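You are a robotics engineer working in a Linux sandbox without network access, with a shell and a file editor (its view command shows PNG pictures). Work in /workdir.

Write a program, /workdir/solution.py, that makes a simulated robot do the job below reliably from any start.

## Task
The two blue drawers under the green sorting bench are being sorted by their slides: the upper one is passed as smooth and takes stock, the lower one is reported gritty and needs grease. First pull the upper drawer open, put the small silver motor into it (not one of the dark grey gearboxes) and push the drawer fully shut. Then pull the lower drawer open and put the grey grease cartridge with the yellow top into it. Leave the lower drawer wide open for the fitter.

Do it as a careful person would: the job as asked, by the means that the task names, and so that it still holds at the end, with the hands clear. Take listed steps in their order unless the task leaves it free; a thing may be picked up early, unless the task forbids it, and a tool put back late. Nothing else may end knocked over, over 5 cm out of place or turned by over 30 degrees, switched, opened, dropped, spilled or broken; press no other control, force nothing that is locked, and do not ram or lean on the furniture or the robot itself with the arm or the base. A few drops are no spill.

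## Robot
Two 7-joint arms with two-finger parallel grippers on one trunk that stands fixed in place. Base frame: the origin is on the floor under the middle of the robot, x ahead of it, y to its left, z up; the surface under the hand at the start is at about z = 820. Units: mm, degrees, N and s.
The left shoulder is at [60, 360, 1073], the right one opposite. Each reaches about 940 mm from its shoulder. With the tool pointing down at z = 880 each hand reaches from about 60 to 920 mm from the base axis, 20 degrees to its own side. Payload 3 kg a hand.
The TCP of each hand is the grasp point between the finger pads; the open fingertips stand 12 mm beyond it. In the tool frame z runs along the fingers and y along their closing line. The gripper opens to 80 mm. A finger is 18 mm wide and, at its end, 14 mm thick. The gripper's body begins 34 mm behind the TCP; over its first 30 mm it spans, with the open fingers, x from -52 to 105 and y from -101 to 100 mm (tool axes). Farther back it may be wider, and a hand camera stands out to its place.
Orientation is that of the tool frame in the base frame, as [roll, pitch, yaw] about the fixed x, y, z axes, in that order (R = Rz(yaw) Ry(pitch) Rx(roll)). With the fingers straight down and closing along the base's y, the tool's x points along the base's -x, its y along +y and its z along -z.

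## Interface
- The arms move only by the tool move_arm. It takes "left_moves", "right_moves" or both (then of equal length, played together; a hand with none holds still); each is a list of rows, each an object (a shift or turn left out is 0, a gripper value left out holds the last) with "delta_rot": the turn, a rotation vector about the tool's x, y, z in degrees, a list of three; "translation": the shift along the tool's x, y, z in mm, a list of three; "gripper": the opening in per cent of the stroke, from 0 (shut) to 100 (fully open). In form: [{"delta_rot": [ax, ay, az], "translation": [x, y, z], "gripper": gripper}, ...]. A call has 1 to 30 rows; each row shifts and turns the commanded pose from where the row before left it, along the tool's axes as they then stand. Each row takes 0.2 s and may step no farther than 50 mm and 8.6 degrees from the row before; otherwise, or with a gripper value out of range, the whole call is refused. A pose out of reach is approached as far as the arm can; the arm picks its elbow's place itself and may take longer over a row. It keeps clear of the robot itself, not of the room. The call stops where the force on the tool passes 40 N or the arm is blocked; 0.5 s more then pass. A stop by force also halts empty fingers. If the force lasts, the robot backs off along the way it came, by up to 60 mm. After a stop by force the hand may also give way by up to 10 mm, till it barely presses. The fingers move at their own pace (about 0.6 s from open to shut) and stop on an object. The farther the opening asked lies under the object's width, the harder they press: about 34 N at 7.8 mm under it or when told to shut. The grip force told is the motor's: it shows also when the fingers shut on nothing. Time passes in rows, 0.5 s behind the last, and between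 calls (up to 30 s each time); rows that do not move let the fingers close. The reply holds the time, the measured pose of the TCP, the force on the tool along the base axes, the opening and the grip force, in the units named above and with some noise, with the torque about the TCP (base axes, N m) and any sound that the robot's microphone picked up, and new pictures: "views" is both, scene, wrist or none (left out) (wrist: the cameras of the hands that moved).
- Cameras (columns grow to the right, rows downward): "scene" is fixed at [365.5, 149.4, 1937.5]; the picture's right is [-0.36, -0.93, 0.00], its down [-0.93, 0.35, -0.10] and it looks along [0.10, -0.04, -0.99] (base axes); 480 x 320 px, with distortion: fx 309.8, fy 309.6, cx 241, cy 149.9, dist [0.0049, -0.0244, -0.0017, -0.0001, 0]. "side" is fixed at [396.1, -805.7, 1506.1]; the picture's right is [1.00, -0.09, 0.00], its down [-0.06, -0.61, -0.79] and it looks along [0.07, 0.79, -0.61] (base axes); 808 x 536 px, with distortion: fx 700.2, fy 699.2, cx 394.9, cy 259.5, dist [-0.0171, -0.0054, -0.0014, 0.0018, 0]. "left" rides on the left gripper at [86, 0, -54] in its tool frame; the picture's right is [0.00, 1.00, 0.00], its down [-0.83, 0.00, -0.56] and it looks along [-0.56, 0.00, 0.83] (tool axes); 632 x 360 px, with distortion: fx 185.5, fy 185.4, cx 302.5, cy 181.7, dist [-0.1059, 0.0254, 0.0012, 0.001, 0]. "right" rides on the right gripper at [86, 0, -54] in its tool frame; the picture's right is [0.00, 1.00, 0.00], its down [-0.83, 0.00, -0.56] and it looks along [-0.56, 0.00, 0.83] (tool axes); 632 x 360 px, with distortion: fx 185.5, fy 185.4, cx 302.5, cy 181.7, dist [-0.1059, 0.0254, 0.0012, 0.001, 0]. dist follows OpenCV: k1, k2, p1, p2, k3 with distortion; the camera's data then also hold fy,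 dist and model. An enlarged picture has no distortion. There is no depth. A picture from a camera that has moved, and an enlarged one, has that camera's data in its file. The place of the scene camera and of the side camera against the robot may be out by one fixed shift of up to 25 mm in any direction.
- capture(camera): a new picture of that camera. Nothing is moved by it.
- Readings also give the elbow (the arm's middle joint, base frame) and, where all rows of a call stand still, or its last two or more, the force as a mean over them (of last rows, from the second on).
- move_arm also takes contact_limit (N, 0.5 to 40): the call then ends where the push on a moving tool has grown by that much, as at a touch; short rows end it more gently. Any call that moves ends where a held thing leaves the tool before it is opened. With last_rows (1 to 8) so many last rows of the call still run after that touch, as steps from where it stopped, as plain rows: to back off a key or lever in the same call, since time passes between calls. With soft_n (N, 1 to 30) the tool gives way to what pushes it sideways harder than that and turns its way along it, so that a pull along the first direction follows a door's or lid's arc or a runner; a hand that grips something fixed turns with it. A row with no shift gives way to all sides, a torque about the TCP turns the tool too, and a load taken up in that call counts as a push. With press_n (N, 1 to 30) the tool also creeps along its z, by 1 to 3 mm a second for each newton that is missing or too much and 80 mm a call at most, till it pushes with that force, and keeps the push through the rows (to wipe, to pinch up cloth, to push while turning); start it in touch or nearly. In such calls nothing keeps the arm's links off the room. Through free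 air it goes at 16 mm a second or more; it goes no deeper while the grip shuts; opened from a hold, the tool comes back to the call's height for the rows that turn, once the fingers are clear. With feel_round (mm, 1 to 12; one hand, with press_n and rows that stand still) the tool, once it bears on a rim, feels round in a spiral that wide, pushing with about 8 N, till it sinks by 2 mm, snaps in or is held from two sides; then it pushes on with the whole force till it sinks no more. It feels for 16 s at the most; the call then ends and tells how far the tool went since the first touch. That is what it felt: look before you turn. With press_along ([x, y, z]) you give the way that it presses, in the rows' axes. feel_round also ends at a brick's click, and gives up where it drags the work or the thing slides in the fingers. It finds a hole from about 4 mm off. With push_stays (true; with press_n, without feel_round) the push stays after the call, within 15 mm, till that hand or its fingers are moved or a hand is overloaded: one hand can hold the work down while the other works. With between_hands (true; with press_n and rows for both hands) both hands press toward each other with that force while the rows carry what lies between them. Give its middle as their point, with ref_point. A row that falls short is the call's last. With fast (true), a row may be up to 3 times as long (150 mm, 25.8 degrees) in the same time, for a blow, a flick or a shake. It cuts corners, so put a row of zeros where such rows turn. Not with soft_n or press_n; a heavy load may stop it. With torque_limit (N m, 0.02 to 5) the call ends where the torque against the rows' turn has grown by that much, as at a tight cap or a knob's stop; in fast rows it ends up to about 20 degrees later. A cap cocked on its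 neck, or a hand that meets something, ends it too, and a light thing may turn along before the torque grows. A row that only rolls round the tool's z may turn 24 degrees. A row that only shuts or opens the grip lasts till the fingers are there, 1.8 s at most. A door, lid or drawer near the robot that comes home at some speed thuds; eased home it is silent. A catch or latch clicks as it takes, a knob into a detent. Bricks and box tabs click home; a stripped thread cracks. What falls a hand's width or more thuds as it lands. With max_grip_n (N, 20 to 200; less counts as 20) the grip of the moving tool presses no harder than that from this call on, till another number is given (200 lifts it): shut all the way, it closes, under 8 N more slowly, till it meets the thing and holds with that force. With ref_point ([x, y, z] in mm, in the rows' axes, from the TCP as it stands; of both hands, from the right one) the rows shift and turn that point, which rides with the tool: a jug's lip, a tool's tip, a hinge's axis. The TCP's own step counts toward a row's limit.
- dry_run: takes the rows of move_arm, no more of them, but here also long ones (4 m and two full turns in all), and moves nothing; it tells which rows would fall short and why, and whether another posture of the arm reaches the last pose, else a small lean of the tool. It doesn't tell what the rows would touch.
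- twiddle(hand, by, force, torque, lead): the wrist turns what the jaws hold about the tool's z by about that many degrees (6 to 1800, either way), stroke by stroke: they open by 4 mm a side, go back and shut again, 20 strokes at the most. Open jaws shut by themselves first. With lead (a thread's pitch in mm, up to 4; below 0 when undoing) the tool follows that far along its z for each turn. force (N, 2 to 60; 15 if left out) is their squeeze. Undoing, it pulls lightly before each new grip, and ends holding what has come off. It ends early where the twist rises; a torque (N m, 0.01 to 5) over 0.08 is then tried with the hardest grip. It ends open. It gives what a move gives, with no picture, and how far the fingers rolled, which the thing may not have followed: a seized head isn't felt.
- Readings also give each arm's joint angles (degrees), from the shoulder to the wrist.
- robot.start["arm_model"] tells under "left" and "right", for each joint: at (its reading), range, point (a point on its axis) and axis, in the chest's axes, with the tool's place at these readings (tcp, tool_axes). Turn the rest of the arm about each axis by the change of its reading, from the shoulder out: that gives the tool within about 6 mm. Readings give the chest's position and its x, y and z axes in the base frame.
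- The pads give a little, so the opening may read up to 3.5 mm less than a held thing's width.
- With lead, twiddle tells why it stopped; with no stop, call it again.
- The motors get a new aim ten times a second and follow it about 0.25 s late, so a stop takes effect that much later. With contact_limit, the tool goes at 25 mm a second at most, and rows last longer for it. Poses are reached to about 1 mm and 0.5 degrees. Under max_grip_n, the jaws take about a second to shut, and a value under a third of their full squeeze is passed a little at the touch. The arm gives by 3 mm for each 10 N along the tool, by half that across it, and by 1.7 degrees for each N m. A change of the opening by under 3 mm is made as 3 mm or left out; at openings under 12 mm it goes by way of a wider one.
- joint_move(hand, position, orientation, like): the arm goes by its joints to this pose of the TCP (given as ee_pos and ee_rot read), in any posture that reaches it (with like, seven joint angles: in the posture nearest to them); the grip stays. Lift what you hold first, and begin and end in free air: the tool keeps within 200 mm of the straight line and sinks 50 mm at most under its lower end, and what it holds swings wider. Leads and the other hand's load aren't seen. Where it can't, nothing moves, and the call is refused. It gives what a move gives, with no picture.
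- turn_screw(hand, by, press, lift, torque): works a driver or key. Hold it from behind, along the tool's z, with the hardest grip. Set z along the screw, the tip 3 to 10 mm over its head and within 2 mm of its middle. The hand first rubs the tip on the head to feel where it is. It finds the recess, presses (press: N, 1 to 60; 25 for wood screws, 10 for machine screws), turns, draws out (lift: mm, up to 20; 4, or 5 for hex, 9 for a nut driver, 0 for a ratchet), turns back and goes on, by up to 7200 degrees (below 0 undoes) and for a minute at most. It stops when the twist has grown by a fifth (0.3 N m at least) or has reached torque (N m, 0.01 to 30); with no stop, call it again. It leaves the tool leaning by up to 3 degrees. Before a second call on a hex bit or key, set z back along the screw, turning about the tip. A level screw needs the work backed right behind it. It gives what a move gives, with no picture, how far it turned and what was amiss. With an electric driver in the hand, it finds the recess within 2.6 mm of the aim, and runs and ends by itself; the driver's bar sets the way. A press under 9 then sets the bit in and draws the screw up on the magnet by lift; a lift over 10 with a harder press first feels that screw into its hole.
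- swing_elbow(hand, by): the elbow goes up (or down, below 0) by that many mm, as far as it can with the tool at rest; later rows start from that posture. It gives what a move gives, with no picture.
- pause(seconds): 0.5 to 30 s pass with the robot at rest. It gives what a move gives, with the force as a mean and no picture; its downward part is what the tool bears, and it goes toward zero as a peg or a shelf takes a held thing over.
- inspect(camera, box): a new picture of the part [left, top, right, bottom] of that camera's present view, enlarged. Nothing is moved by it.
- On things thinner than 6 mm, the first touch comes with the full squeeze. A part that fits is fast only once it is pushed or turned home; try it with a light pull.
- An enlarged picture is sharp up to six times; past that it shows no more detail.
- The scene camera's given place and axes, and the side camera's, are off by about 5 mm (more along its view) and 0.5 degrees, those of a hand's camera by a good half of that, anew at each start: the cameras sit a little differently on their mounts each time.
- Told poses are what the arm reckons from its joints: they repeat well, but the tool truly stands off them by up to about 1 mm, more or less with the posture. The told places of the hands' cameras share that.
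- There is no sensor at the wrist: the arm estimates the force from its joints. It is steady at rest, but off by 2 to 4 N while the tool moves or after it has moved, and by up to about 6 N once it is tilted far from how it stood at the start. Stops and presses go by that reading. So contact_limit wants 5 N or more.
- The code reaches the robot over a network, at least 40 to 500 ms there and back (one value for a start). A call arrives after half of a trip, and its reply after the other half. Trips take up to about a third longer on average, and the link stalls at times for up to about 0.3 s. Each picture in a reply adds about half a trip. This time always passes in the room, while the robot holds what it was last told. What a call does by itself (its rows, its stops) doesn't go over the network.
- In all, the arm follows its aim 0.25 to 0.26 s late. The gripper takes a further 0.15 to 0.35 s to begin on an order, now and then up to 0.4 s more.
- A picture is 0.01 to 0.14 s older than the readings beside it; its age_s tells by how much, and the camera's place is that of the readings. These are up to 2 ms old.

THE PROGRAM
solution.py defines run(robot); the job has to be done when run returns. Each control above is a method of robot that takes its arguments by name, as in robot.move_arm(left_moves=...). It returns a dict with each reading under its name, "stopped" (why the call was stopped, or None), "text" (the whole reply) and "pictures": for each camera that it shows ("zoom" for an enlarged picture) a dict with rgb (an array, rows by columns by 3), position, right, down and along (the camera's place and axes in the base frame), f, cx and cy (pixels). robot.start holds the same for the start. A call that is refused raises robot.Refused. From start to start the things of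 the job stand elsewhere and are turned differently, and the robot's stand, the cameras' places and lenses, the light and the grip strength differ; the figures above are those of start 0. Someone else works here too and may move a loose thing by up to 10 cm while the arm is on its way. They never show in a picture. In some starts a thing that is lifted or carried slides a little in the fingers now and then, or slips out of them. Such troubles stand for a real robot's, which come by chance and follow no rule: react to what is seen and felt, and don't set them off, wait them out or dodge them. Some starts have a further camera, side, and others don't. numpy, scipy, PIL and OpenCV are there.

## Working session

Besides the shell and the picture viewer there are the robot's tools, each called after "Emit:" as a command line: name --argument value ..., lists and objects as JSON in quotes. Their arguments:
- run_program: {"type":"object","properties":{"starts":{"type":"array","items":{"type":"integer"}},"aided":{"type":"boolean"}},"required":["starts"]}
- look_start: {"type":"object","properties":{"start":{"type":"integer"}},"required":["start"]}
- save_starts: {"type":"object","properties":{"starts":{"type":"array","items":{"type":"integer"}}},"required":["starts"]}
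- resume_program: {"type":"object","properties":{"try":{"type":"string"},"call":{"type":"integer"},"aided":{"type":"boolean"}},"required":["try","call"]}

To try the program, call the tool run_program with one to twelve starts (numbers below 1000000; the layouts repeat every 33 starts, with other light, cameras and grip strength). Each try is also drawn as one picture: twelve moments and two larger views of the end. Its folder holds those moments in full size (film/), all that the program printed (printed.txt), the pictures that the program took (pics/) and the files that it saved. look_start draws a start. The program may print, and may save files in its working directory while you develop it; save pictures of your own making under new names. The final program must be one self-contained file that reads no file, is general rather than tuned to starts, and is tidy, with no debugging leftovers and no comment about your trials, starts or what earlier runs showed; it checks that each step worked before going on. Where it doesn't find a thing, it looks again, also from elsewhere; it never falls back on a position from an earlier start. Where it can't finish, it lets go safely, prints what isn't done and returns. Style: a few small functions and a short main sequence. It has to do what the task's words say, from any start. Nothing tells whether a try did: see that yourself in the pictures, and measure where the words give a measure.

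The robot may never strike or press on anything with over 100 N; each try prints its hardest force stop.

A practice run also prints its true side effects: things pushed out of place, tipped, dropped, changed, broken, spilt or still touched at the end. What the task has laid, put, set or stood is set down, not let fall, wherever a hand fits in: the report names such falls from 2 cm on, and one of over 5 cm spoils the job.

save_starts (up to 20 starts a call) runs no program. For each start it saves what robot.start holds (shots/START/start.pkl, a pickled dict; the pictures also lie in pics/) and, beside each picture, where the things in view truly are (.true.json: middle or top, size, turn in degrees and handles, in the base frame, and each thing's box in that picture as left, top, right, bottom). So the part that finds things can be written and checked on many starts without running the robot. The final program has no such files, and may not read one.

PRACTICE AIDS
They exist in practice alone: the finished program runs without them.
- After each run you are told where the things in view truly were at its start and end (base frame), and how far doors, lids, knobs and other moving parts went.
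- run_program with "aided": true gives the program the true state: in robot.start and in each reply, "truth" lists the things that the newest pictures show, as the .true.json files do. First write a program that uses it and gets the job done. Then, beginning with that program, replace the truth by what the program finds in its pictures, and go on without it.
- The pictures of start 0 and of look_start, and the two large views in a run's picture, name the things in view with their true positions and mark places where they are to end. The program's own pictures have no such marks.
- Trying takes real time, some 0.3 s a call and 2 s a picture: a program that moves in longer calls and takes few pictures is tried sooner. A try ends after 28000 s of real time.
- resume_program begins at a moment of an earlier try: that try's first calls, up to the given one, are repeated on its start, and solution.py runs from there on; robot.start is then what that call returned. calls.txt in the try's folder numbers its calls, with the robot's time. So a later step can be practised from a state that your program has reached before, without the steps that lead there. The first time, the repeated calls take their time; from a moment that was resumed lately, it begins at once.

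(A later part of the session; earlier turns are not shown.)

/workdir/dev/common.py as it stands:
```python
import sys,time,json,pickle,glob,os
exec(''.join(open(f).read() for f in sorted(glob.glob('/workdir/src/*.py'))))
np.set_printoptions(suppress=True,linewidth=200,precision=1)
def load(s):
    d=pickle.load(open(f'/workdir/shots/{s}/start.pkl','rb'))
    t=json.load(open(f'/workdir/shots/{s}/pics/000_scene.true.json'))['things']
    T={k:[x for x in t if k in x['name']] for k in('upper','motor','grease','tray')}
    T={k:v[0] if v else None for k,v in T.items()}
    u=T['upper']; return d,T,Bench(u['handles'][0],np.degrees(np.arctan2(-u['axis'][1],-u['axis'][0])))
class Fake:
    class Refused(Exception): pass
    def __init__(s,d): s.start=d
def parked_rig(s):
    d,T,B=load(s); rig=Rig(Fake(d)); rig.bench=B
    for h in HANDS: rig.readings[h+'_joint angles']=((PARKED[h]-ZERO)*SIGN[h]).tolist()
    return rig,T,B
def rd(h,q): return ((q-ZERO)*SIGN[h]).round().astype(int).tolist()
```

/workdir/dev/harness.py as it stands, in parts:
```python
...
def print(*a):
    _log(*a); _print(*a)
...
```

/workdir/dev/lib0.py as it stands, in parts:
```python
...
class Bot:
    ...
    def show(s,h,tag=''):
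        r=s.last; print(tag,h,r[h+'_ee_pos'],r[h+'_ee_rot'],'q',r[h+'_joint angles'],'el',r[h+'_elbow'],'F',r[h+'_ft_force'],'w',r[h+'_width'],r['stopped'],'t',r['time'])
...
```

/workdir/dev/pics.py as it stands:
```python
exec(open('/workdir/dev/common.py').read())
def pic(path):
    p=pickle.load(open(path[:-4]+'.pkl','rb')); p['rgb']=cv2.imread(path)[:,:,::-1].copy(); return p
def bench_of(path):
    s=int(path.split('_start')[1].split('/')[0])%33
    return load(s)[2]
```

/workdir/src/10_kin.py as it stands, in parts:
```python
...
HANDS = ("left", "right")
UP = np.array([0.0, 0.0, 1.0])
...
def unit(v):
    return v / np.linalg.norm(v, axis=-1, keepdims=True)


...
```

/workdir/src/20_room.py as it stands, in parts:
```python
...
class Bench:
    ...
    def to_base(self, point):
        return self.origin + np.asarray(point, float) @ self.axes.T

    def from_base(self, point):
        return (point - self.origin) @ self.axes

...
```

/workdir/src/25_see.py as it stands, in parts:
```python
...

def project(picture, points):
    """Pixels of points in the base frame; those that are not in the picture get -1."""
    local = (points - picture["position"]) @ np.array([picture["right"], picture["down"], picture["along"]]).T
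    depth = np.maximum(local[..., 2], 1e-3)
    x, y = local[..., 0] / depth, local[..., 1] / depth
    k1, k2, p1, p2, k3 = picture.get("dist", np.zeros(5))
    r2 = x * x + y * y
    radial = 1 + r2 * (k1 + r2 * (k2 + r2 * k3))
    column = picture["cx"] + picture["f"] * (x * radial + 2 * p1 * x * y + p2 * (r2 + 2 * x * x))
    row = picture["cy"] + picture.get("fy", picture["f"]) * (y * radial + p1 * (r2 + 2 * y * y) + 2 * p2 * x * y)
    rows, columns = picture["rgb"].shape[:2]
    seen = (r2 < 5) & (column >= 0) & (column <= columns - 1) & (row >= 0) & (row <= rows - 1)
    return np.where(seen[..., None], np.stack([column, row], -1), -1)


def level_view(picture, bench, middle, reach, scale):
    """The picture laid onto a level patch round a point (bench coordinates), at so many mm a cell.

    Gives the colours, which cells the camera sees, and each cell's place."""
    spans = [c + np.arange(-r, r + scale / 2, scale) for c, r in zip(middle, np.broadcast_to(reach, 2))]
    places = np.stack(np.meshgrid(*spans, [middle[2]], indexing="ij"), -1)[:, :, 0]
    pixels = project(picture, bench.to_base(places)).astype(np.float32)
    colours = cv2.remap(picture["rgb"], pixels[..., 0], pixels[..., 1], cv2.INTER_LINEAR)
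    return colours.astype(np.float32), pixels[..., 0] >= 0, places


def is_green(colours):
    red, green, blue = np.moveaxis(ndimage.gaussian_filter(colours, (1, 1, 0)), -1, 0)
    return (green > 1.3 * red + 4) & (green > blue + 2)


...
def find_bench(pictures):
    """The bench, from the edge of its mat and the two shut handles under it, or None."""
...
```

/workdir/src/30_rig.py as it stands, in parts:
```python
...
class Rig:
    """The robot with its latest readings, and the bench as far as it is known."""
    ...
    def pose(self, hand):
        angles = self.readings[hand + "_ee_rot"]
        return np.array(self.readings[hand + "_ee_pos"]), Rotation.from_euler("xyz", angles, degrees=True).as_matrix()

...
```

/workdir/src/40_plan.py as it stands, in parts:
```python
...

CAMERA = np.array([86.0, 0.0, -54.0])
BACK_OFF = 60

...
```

```bash
cd /workdir; cat > dev/c1.py <<'E'
exec(open('/workdir/dev/pics.py').read())
ims=[]
for s in (2,5,9,14,17,18):
    d,T,B=load(s); rig=Rig(Fake(d))
    for h in HANDS:
        P,R=rig.pose(h); p=d['pictures'][h]
        y,z=np.meshgrid(np.arange(-70,70,.2),np.arange(22,-22,-.2))
        pts=P+np.stack([9+0*y,y,z],-1)@R.T
        px=project(p,pts).astype(np.float32)
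        ims.append(cv2.remap(p['rgb'],px[...,0],px[...,1],cv2.INTER_CUBIC))
        print(s,h,(R.T@(p['position']-P)).round(2),p['rgb'].shape,p['f'])
M=np.vstack([np.hstack(ims[i:i+2]) for i in range(0,12,2)])
cv2.imwrite('dev/t.png',M[:,:,::-1])
E
python dev/c1.py
```

```text
2 left [ 86.   -0.  -53.5] (360, 632, 3) 185.5
2 right [ 85.6   0.6 -54.1] (360, 632, 3) 185.5
5 left [ 86.2  -0.6 -53.5] (360, 632, 3) 185.5
5 right [ 85.7  -0.5 -54.5] (360, 632, 3) 185.5
9 left [ 85.9   0.3 -53.4] (360, 632, 3) 185.5
9 right [ 86.6   1.2 -54.6] (360, 632, 3) 185.5
14 left [ 86.    0.3 -53.5] (360, 632, 3) 185.5
14 right [ 86.5   0.6 -54.7] (360, 632, 3) 185.5
17 left [ 86.6  -0.1 -53.5] (360, 632, 3) 185.5
17 right [ 86.2  -0.9 -54.6] (360, 632, 3) 185.5
18 left [ 86.4   0.1 -53.6] (360, 632, 3) 185.5
18 right [ 86.5  -0.8 -54.6] (360, 632, 3) 185.5
```

View /workdir/dev/t.png

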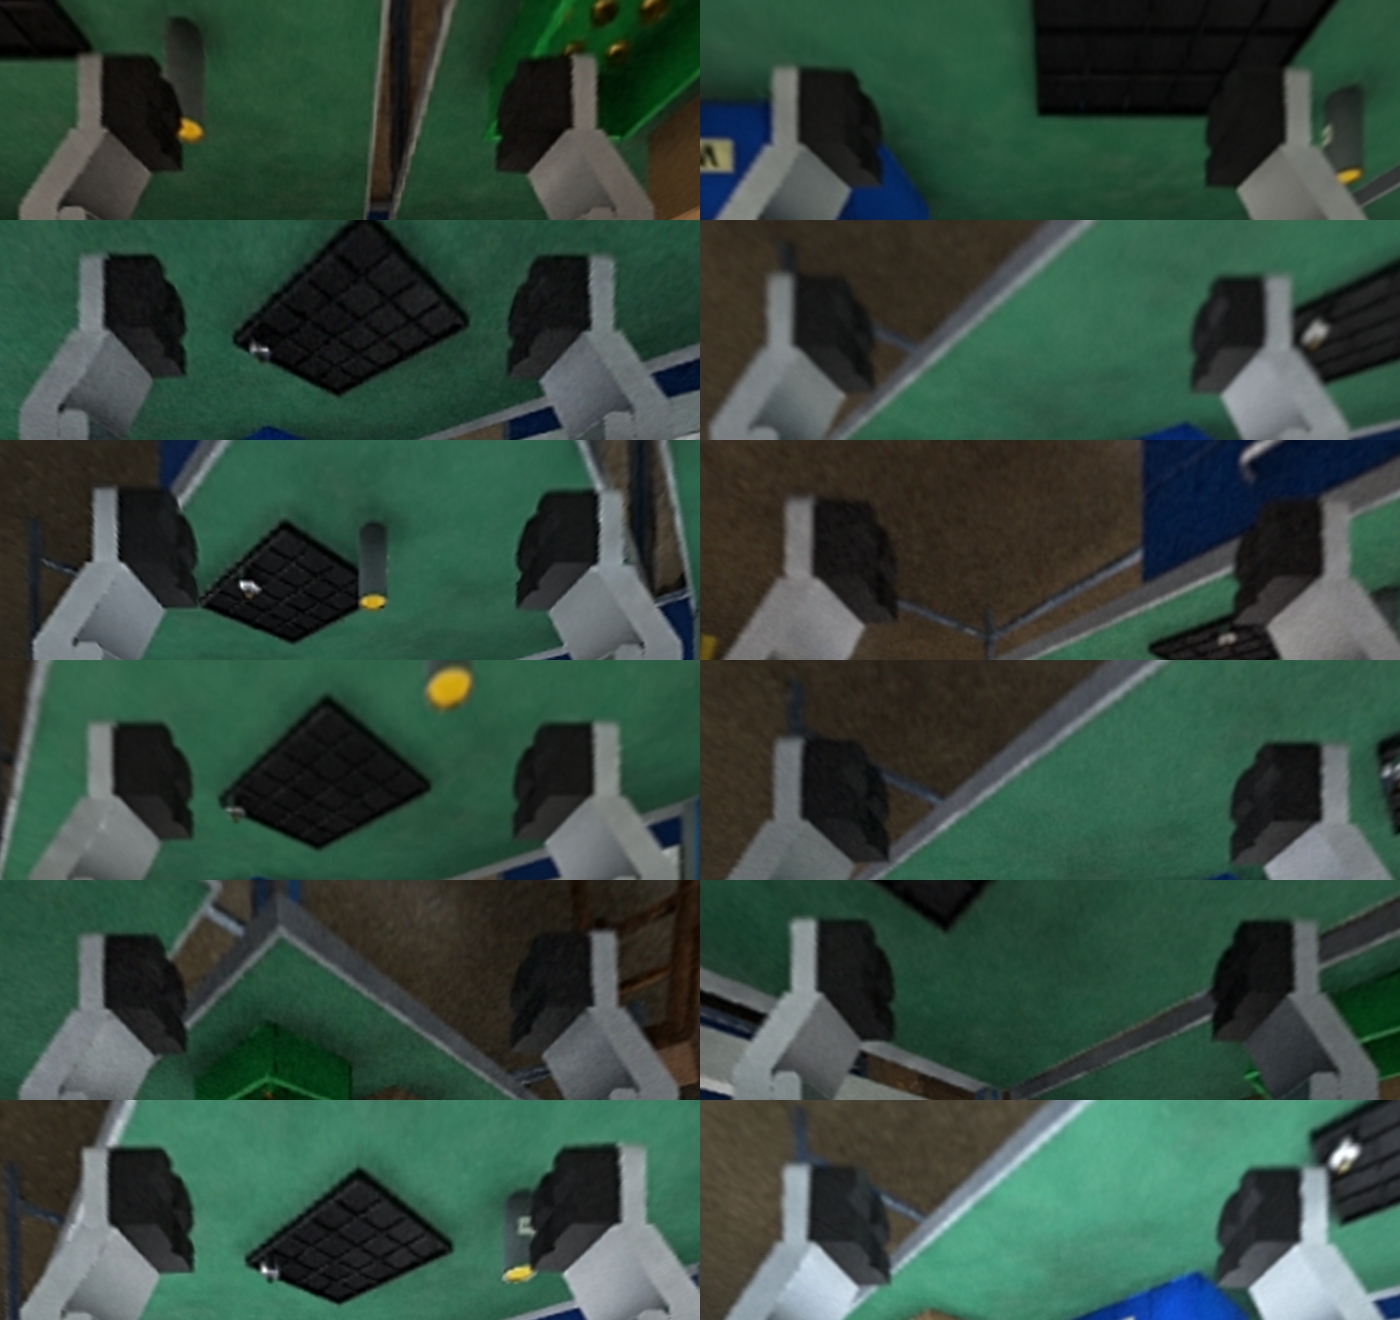

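```bash
cd /workdir; cat > dev/c2.py <<'E'
exec(open('/workdir/dev/pics.py').read())
def colours_at(picture, points):
    pixels = project(picture, points).astype(np.float32)
    return cv2.remap(picture["rgb"].astype(np.float32), pixels[..., 0], pixels[..., 1], cv2.INTER_LINEAR), pixels[..., 0] >= 0
def pads(picture, rot):
    seen=[]; sc=[]
    for side in (-1, 1):
        places = np.stack(np.meshgrid([9], side*np.arange(38, 59, 0.1), np.arange(-18, 26, 0.1), indexing="ij"), -1)[0]
        grey = colours_at(picture, picture["position"] + (places - CAMERA) @ rot.T)[0].min(-1)
        step = ndimage.gaussian_filter(grey, (6, 2), order=(1, 0))
        marks = ndimage.uniform_filter1d(step, 150, 1)
        seen.append(places[marks > 0.95 * marks.max()].mean(0)); sc.append(marks.max())
    return np.array(seen),sc
if __name__=='__main__':
  S={}
  for s in range(33):
    d,T,B=load(s); rig=Rig(Fake(d))
    for h in HANDS:
        seen,sc=pads(d['pictures'][h],rig.pose(h)[1]); S[s,h]=seen
        if s<8: print(s,h,seen[:,1:].ravel(),np.round(sc,1))
  A=np.array(list(S.values())); np.set_printoptions(precision=2)
  print('mean',A.mean(0),'std',A.std(0),'span',(A[:,1,1]-A[:,0,1]).mean(),(A[:,1,1]-A[:,0,1]).std(),'dz',(A[:,1,2]-A[:,0,2]).std(), np.abs(A[:,1,2]-A[:,0,2]).max())
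  span=(A[:,1,1]-A[:,0,1]).mean(); PAD=np.array([9,0,A[:,:,2].mean()])
  sh={k:PAD-CAMERA-span/(v[1,1]-v[0,1])*(v.mean(0)-CAMERA) for k,v in S.items()}
  print('shift std',np.std(list(sh.values()),0),np.abs(list(sh.values())).max(0))
  E=[]
  for f in sorted(glob.glob('runs/006_start*/x_*_motor_motor.png')+glob.glob('runs/006_start*/x_*_grease_grease.png')+glob.glob('runs/006_start*/x_all_*.png')):
    n=os.path.basename(f)
    if not n.startswith(('x_over','x_pre0','x_all')): continue
    p=pic(f); B=bench_of(f); k='motor' if 'motor' in n else 'grease'; t=p['truth'][k]; s=int(f.split('_start')[1].split('/')[0])
    if t['tilt']>10: continue
    wide=pic(f.rsplit('_',1)[0]+'.png'); d=load(s)[0]
    h=[h for h in HANDS if abs(d['pictures'][h]['cx']-wide['cx'])+abs(d['pictures'][h]['cy']-wide['cy'])<1e-6]
    if len(h)!=1:
        h=[l for l in open(os.path.dirname(f)+'/x_log.txt')][:0] 
    Rt=np.array([wide['right'],wide['down'],wide['along']]).T@np.array([[0,1,0],[-0.829,0,-0.559],[-0.559,0,0.829]])
    # which hand: compare the pad's height in this picture
    c=np.array(t['centre']); z=t['foot_top_z'][1]-(2 if k=='motor' else 3)
    out=[]
    for shift in (np.zeros(3),sh[s,'left'],sh[s,'right']):
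        q=dict(p,position=np.array(p['position'])+Rt@shift)
        m=B.from_base(np.array([*c[:2],z])); col,seen,pl=level_view(q,B,m,30,0.5)
        r,g,b=np.moveaxis(col,-1,0); y=((np.minimum(r,g*1.25)-b)/(r+g+b+30)>0.15)&(r>g*0.95)&seen
        e=B.to_base(pl[y].mean(0))-B.to_base(m); dd=unit(B.to_base(m)-p['position'])
        rt=np.array(p['right']); fw=unit(np.cross(UP,rt)); out.append(np.array([e@rt,e@fw]).round(1))
    lean=np.degrees(np.arccos(-dd[2]))
    if lean<25: print(s,n[2:-4].ljust(22),'lean %2.0f'%lean,*out)
E
python dev/c2.py; grep -h 'over0\|grip True' runs/006_start*/x_log.txt | head -0; for s in 2 5 9 14 17 18 22 28; do echo $s $(grep -B1 'grip True' runs/006_start$s/x_log.txt | grep -o 'move_ [lr]'); done
```

```text
0 left [-47.2   0.8  47.8   1.6] [5.1 4.5]
0 right [-47.5   0.7  50.9   0.7] [7.2 7.6]
1 left [-52.8   2.   48.1   1.5] [7.1 7.2]
1 right [-48.6   1.3  47.5   1.7] [5.7 6.4]
2 left [-49.8   3.   44.4   3.1] [4.5 4.6]
2 right [-51.4   1.3  46.7   1. ] [4.9 4.9]
3 left [-48.    1.8  50.4   2.9] [4.6 5.2]
3 right [-53.6   3.7  48.6   3.5] [4.9 4.7]
4 left [-50.8   4.9  48.3   4.7] [5.9 6.4]
4 right [-47.6   2.4  47.5   2.9] [4.9 4.9]
5 left [-48.6   6.6  48.4   6.6] [5.4 5.3]
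5 right [-51.2   4.4  43.7   4.1] [4.2 4.6]
6 left [-46.5   3.   48.9   2.9] [5.1 4.9]
6 right [-47.2   1.1  48.5   0.4] [4.3 4.1]
7 left [-53.6  -1.8  45.8  -1.4] [4.4 4.9]
7 right [-47.6   2.8  47.1   3.3] [5.7 5.2]
mean [[  9.   -49.32   2.4 ]
 [  9.    48.88   1.99]] std [[0.   2.53 2.55]
 [0.   2.25 2.99]] span 98.20275160882125 2.991885221271345 dz 1.77925101127134 10.724905041436614
shift std [2.32 1.87 3.46] [6.33 3.91 9.15]
14 all_grease             lean 21 [ 0.8 -2.3] [ 0.3 -0.8] [ 1.2 -6.2]
14 over0_grease_grease    lean  0 [ 0.3 -2.4] [ 0.  -1.1] [-1.3 -4. ]
14 over0_motor_motor      lean 13 [-0.9 -2.5] [-1.2 -1.2] [-2.6 -4.2]
14 over1_grease_grease    lean  0 [ 0.9 -2.7] [ 0.6 -1.4] [-0.6 -4.3]
14 over2_grease_grease    lean  0 [-0.2 -2.4] [-0.4 -1.1] [-1.6 -4. ]
14 pre0_motor_motor       lean  8 [-0.2 -2.2] [-0.5 -1.2] [-1.8 -1.1]
17 all_grease             lean 14 [ 1.5 -2.8] [ 1.9 -1.9] [-0.4 -0.9]
17 over0_grease_grease    lean  0 [ 0.7 -1.5] [ 1.1 -1. ] [-1.2 -1.3]
17 over0_motor_motor      lean  0 [ 3.2 -1.2] [ 3.6 -0.6] [ 1.4 -1. ]
18 over0_grease_grease    lean  0 [1.5 3.1] [-1.1  0.4] [-0.3  3.5]
18 over0_motor_motor      lean  0 [1.2 4. ] [-1.4  1.3] [-0.7  4.4]
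18 over1_motor_motor      lean  0 [1.9 3.6] [-0.5  0.9] [0.2 4. ]
18 pre0_motor_motor       lean  9 [1.6 4. ] [-1.   1.8] [-0.2  4.6]
2 all_grease             lean 18 [-1.3 -1.2] [0.3 1.3] [ 1.4 -0.8]
2 over0_grease_grease    lean  0 [-2.4 -1. ] [0.4 1.1] [ 0.  -0.6]
2 over0_motor_motor      lean  0 [-0.3 -0.1] [2.5 1.9] [2.  0.3]
22 over0_grease_grease    lean  0 [-1.3  0.6] [ 0.5 -0.8] [-0.3 -0.7]
22 over0_motor_motor      lean  0 [-0.5  2.1] [1.5 0.7] [0.6 0.8]
22 pre0_motor_motor       lean  4 [-0.5  4.1] [1.3 1.9] [0.6 4.3]
28 all_motor              lean 19 [ 1.1 -6.6] [-0.2 -5.6] [ 0.5 -5.4]
28 over0_grease_grease    lean  0 [ 4.1 -2.3] [ 1.3 -1.9] [ 4.3 -0.6]
28 over0_motor_motor      lean 13 [ 3.4 -4.7] [ 0.6 -4.5] [ 3.6 -3.1]
28 pre0_motor_motor       lean  4 [ 5.2 -0.8] [ 2.6 -2.1] [5.4 1.5]
5 over0_grease_grease    lean  0 [0.6 1. ] [0.8 0.4] [4.6 2.4]
5 over0_motor_motor      lean  0 [0.8 1.6] [0.8 1.1] [4.6 3. ]
9 all_grease             lean  8 [ 2.7 -0. ] [1.  0.4] [ 0.9 -1.8]
9 all_motor              lean 20 [-0.1 -2. ] [-0.4 -2.1] [-3.  -3.3]
9 over0_grease_grease    lean  0 [ 2.4 -0.5] [ 1.1 -0. ] [ 0.2 -2.2]
9 over0_motor_motor      lean  0 [ 2.9 -2.2] [ 1.7 -1.7] [ 0.8 -3.9]
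9 over1_grease_grease    lean  0 [ 1.9 -0.1] [0.7 0.3] [-0.2 -1.9]
2 move_ r move_ l
5 move_ l move_ l
9 move_ l move_ l
14 move_ l move_ l move_ l move_ l
17 move_ r move_ l
18 move_ l move_ l move_ l
22 move_ l move_ l
28 move_ l move_ l
```

```bash
cd /workdir; cat > dev/c3.py <<'E'
exec(open('/workdir/dev/c2.py').read().split("if __name__")[0])
def pads2(picture, rot):
    seen=[]
    for side in (-1, 1):
        places = np.stack(np.meshgrid([9], side*np.arange(36, 61, 0.1), np.arange(-18, 26, 0.1), indexing="ij"), -1)[0]
        grey = colours_at(picture, picture["position"] + (places - CAMERA) @ rot.T)[0].min(-1)
        step = ndimage.gaussian_filter(np.log(grey + 40), (6, 2), order=(1, 0))
        marks = ndimage.uniform_filter1d(step, 150, 1) - 0.5*np.roll(ndimage.uniform_filter1d(step, 40, 1),-95,1)
        seen.append(places[marks > 0.95 * marks.max()].mean(0))
    return np.array(seen),0
ims=[]
for fn in (pads,pads2):
  A=[]
  for s in range(33):
    d,T,B=load(s); rig=Rig(Fake(d))
    for h in HANDS:
        seen,sc=fn(d['pictures'][h],rig.pose(h)[1]); A.append(seen)
        if abs(seen[0,2]-seen[1,2])>1.3:
            print(fn.__name__,s,h,seen[:,1:].ravel())
            P,R=rig.pose(h); p=d['pictures'][h]
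            y,z=np.meshgrid(np.arange(-70,70,.2),np.arange(22,-22,-.2))
            im=colours_at(p,p['position']+(np.stack([9+0*y,y,z],-1)-CAMERA)@R.T)[0].astype(np.uint8)
            for q in seen: cv2.circle(im,(int((q[1]+70)*5),int((22-q[2])*5)),4,(255,0,0),-1)
            ims.append(im)
  A=np.array(A); print('span',(A[:,1,1]-A[:,0,1]).mean(),(A[:,1,1]-A[:,0,1]).std(),'z',A[:,:,2].mean(),A[:,:,2].std(),'dz',(A[:,1,2]-A[:,0,2]).std())
ims=ims[:10]+[ims[0]*0]*(len(ims[:10])%2)
cv2.imwrite('dev/t.png',np.vstack([np.hstack(ims[i:i+2]) for i in range(0,len(ims),2)])[:,:,::-1])
E
python dev/c3.py
```

```text
pads 21 right [-51.9   4.2  45.2  -6.5]
pads 27 left [-52.    6.   44.6   4. ]
pads 27 right [-49.8   2.1  47.4  -7.4]
span 98.20275160882125 2.991885221271345 z 2.194105509013352 2.7848443172843416 dz 1.77925101127134
pads2 0 right [-47.3   3.   50.7   1.3]
pads2 3 left [-47.9   2.5  50.2   3.8]
pads2 10 right [-48.7   2.7  49.5   1.3]
pads2 23 left [-48.4  12.2  50.5   8.7]
pads2 27 left [-51.8  12.6  44.6   4.3]
span 98.04311126846328 3.0880236877212384 z 3.1880599216842995 2.693467106858371 dz 1.2064646592335968
```

View /workdir/dev/t.png

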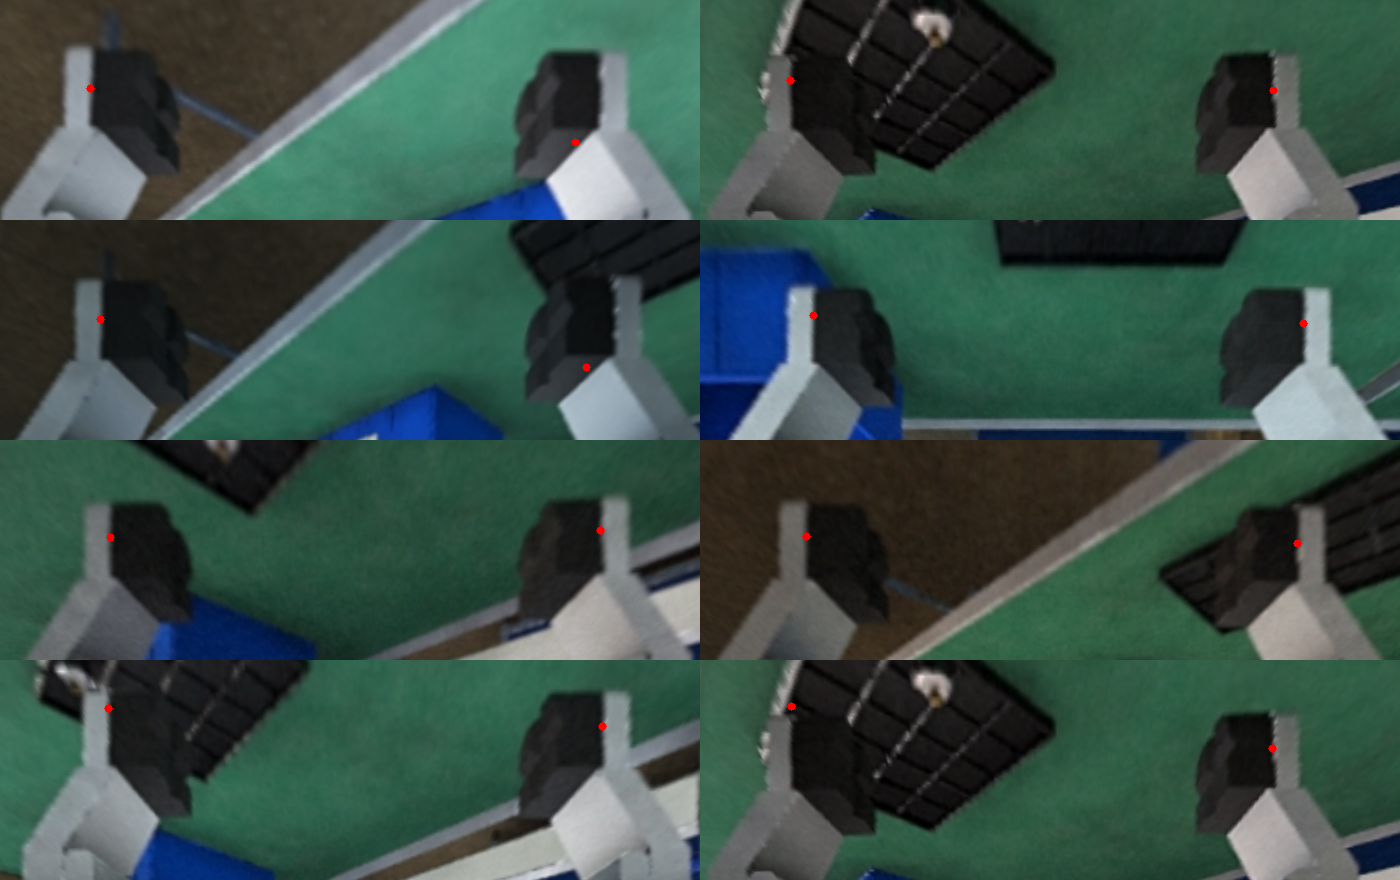

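```bash
cd /workdir; cat > dev/c3.py <<'E'
exec(open('/workdir/dev/c2.py').read().split("if __name__")[0])
def pads2(picture, rot):
    corners=[]
    for side in (-1, 1):
        places = np.stack(np.meshgrid([9], side*np.arange(30, 62, 0.1), np.arange(-24, 20, 0.1), indexing="ij"), -1)[0]
        grey = colours_at(picture, picture["position"] + (places - CAMERA) @ rot.T)[0].min(-1)
        outward, forward = (ndimage.gaussian_filter(np.log(grey + 40), 6, order=o) for o in ((1, 0), (0, 1)))
        straight = sum(np.roll(outward, -t, 1) for t in range(20, 110, 10))
        slanted = sum(np.roll(outward - forward, (t, t), (0, 1)) for t in range(10, 60, 10))
        marks = np.maximum(straight, 0) * slanted
        corners.append(places[marks > 0.95 * marks.max()].mean(0))
    return np.array(corners),0
ims=[]
for fn in (pads2,):
  A=[];B_=[]
  for s in range(33):
    d,T,B=load(s); rig=Rig(Fake(d))
    for h in HANDS:
        seen,sc=fn(d['pictures'][h],rig.pose(h)[1]); A.append(seen); B_.append(pads(d['pictures'][h],rig.pose(h)[1])[0])
        if abs(seen[0,2]-seen[1,2])>1.3 or s==21:
            print(fn.__name__,s,h,seen[:,1:].ravel())
            P,R=rig.pose(h); p=d['pictures'][h]
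            y,z=np.meshgrid(np.arange(-70,70,.2),np.arange(22,-22,-.2))
            im=colours_at(p,p['position']+(np.stack([9+0*y,y,z],-1)-CAMERA)@R.T)[0].astype(np.uint8)
            for q in seen: cv2.circle(im,(int((q[1]+70)*5),int((22-q[2])*5)),4,(255,0,0),-1)
            ims.append(im)
  A=np.array(A); print('span',(A[:,1,1]-A[:,0,1]).mean(),(A[:,1,1]-A[:,0,1]).std(),'z',A[:,:,2].mean(),A[:,:,2].std(),'dz',(A[:,1,2]-A[:,0,2]).std(),'y',A[:,:,1].mean())
  D=A-np.array(B_); print(np.percentile(D[:,:,2],[5,25,50,75,95]))
ims=ims[:4]+[ims[0]*0]*(len(ims[:4])%2)
cv2.imwrite('dev/t.png',np.vstack([np.hstack(ims[i:i+2]) for i in range(0,len(ims),2)])[:,:,::-1])
E
python dev/c3.py
```

```text
pads2 21 left [-48.6  -6.6  46.3  -6.3]
pads2 21 right [-51.7  -2.3  49.9  -2.8]
span 98.09669996616479 3.0691171697406396 z -4.091031141103654 2.5044926580941635 dz 0.3509870278959216 y -0.1393545356940972
[-6.7 -6.6 -6.4 -6.3 -6.1]
```

```bash
cd /workdir; python - <<'E'
s=open('src/25_see.py').read()
old=s[s.index("def level_view"):s.index("def is_green")]
new='''def colours_at(picture, points):
    """The colours at a grid of points in the base frame, and which of them are in the picture."""
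    pixels = project(picture, points).astype(np.float32)
    rgb = picture["rgb"].astype(np.float32)
    return cv2.remap(rgb, pixels[..., 0], pixels[..., 1], cv2.INTER_LINEAR), pixels[..., 0] >= 0


def camera_shift(picture, rot):
    """How far a hand's camera sits off its told place, in tool axes, from where the open fingers' pads show."""
    corners = []
    for side in (-1, 1):
        places = np.stack(np.meshgrid(PAD[0], side * np.arange(30, 62, 0.1), np.arange(-24, 20, 0.1)), -1)[:, 0]
        grey = colours_at(picture, picture["position"] + (places - CAMERA) @ rot.T)[0].min(-1)
        outward, forward = (ndimage.gaussian_filter(np.log(grey + 40), 6, order=o) for o in ((1, 0), (0, 1)))
        straight = sum(np.roll(outward, -t, 1) for t in range(20, 110, 10))
        slanted = sum(np.roll(outward - forward, (t, t), (0, 1)) for t in range(10, 60, 10))
        marks = np.maximum(straight, 0) * slanted
        corners.append(places[marks >= 0.95 * marks.max()].mean(0))
    span = corners[1] - corners[0]
    shift = PAD - CAMERA - PAD_SPAN / span[1] * (np.mean(corners, 0) - CAMERA)
    return shift if abs(span[2]) < 2 and np.abs(shift).max() < 12 else np.zeros(3)


def level_view(picture, bench, middle, reach, scale):
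    """The picture laid onto a level patch round a point (bench coordinates), at so many mm a cell.

    Gives the colours, which cells the camera sees, and each cell's place."""
    spans = [c + np.arange(-r, r + scale / 2, scale) for c, r in zip(middle, np.broadcast_to(reach, 2))]
    places = np.stack(np.meshgrid(*spans, [middle[2]], indexing="ij"), -1)[:, :, 0]
    return *colours_at(picture, bench.to_base(places)), places


'''
s=s.replace(old,new)
s=s.replace("seeing\n\ndef project","""seeing

CAMERA = np.array([86.0, 0.0, -54.0])  # in the tool's frame
PAD, PAD_SPAN = np.array([9.0, 0.0, -4.1]), 98.1  # midway between the open pads' outer corners, and their distance


def project""")
open('src/25_see.py','w').write(s)
s=open('src/40_plan.py').read().replace("CAMERA = np.array([86.0, 0.0, -54.0])\n","")
open('src/40_plan.py','w').write(s)
E
cat >> dev/pics.py <<'E'
def start_pics(s):
    d,T,B=load(s); rig=Rig(Fake(d)); out={}; sh={}
    for h in HANDS:
        R=rig.pose(h)[1]; sh[h]=camera_shift(d['pictures'][h],R); out[h]=dict(d['pictures'][h],position=np.array(d['pictures'][h]['position'])+R@sh[h])
    return out,sh
E
cat > dev/p2.py <<'E'
exec(open('/workdir/dev/pics.py').read())
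E=[]
for s in range(33):
    d,T,B=load(s); P,sh=start_pics(s)
    row=[]
    for pics in ([d['pictures'][h] for h in HANDS],list(P.values())):
        b=find_bench(pics); row+=[*B.from_base(b.origin)[:2],b.heading-B.heading]
    E.append(row)
    if any((sh[h]==0).all() for h in HANDS): print('no shift',s)
E=np.array(E); np.set_printoptions(precision=2); print(E.mean(0),E.std(0),np.abs(E).max(0),sep='\n')
for f in sorted(glob.glob('runs/006_start*/x_all.png')):
    p=pic(f); B=bench_of(f); m=B.from_base(np.array(p['truth']['motor']['centre']))
    col,seen,pl=level_view(p,B,(290,-30,857),(270,360),1.5)
    r,g,b=np.moveaxis(col,-1,0); y=(np.minimum(r,1.25*g)-b)/(r+g+b+30)*(r>0.95*g)*seen
    c=B.from_base(np.array(p['truth']['grease']['centre']))
    near=np.linalg.norm(pl[...,:2]-m[:2],axis=-1)<15; far=~near&(np.linalg.norm(pl[...,:2]-c[:2],axis=-1)>70)
    h=pic(f.replace('x_all','x_handle')); b2=find_bench([h])
    print(f,'pinion %.3f else %.3f'%(y[near].max(),y[far].max()),pl[far][y[far].argmax()], 'bench',b2 and (B.from_base(b2.origin)[:2],round(b2.heading-B.heading,2)))
E
python dev/p2.py
```

```text
[-0.49 -1.28 -0.05 -0.83 -1.31 -0.11]
[2.45 3.63 0.26 1.56 2.07 0.16]
[ 5.55 10.    0.79  3.49  5.94  0.39]
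runs/006_start14/x_all.png pinion 0.148 else 0.151 [251.  250.5 857. ] bench None
runs/006_start17/x_all.png pinion 0.131 else 0.156 [255.5 255.  857. ] bench None
runs/006_start18/x_all.png pinion 0.142 else 0.139 [ 21.5 204.  857. ] bench None
runs/006_start2/x_all.png pinion 0.233 else 0.186 [254.  250.5 857. ] bench None
runs/006_start22/x_all.png pinion 0.145 else 0.166 [284.  250.5 857. ] bench None
runs/006_start28/x_all.png pinion 0.139 else 0.152 [285.5 249.  857. ] bench None
runs/006_start5/x_all.png pinion 0.217 else 0.149 [216.5 256.5 857. ] bench None
runs/006_start9/x_all.png pinion 0.130 else 0.124 [251.  250.5 857. ] bench None
```

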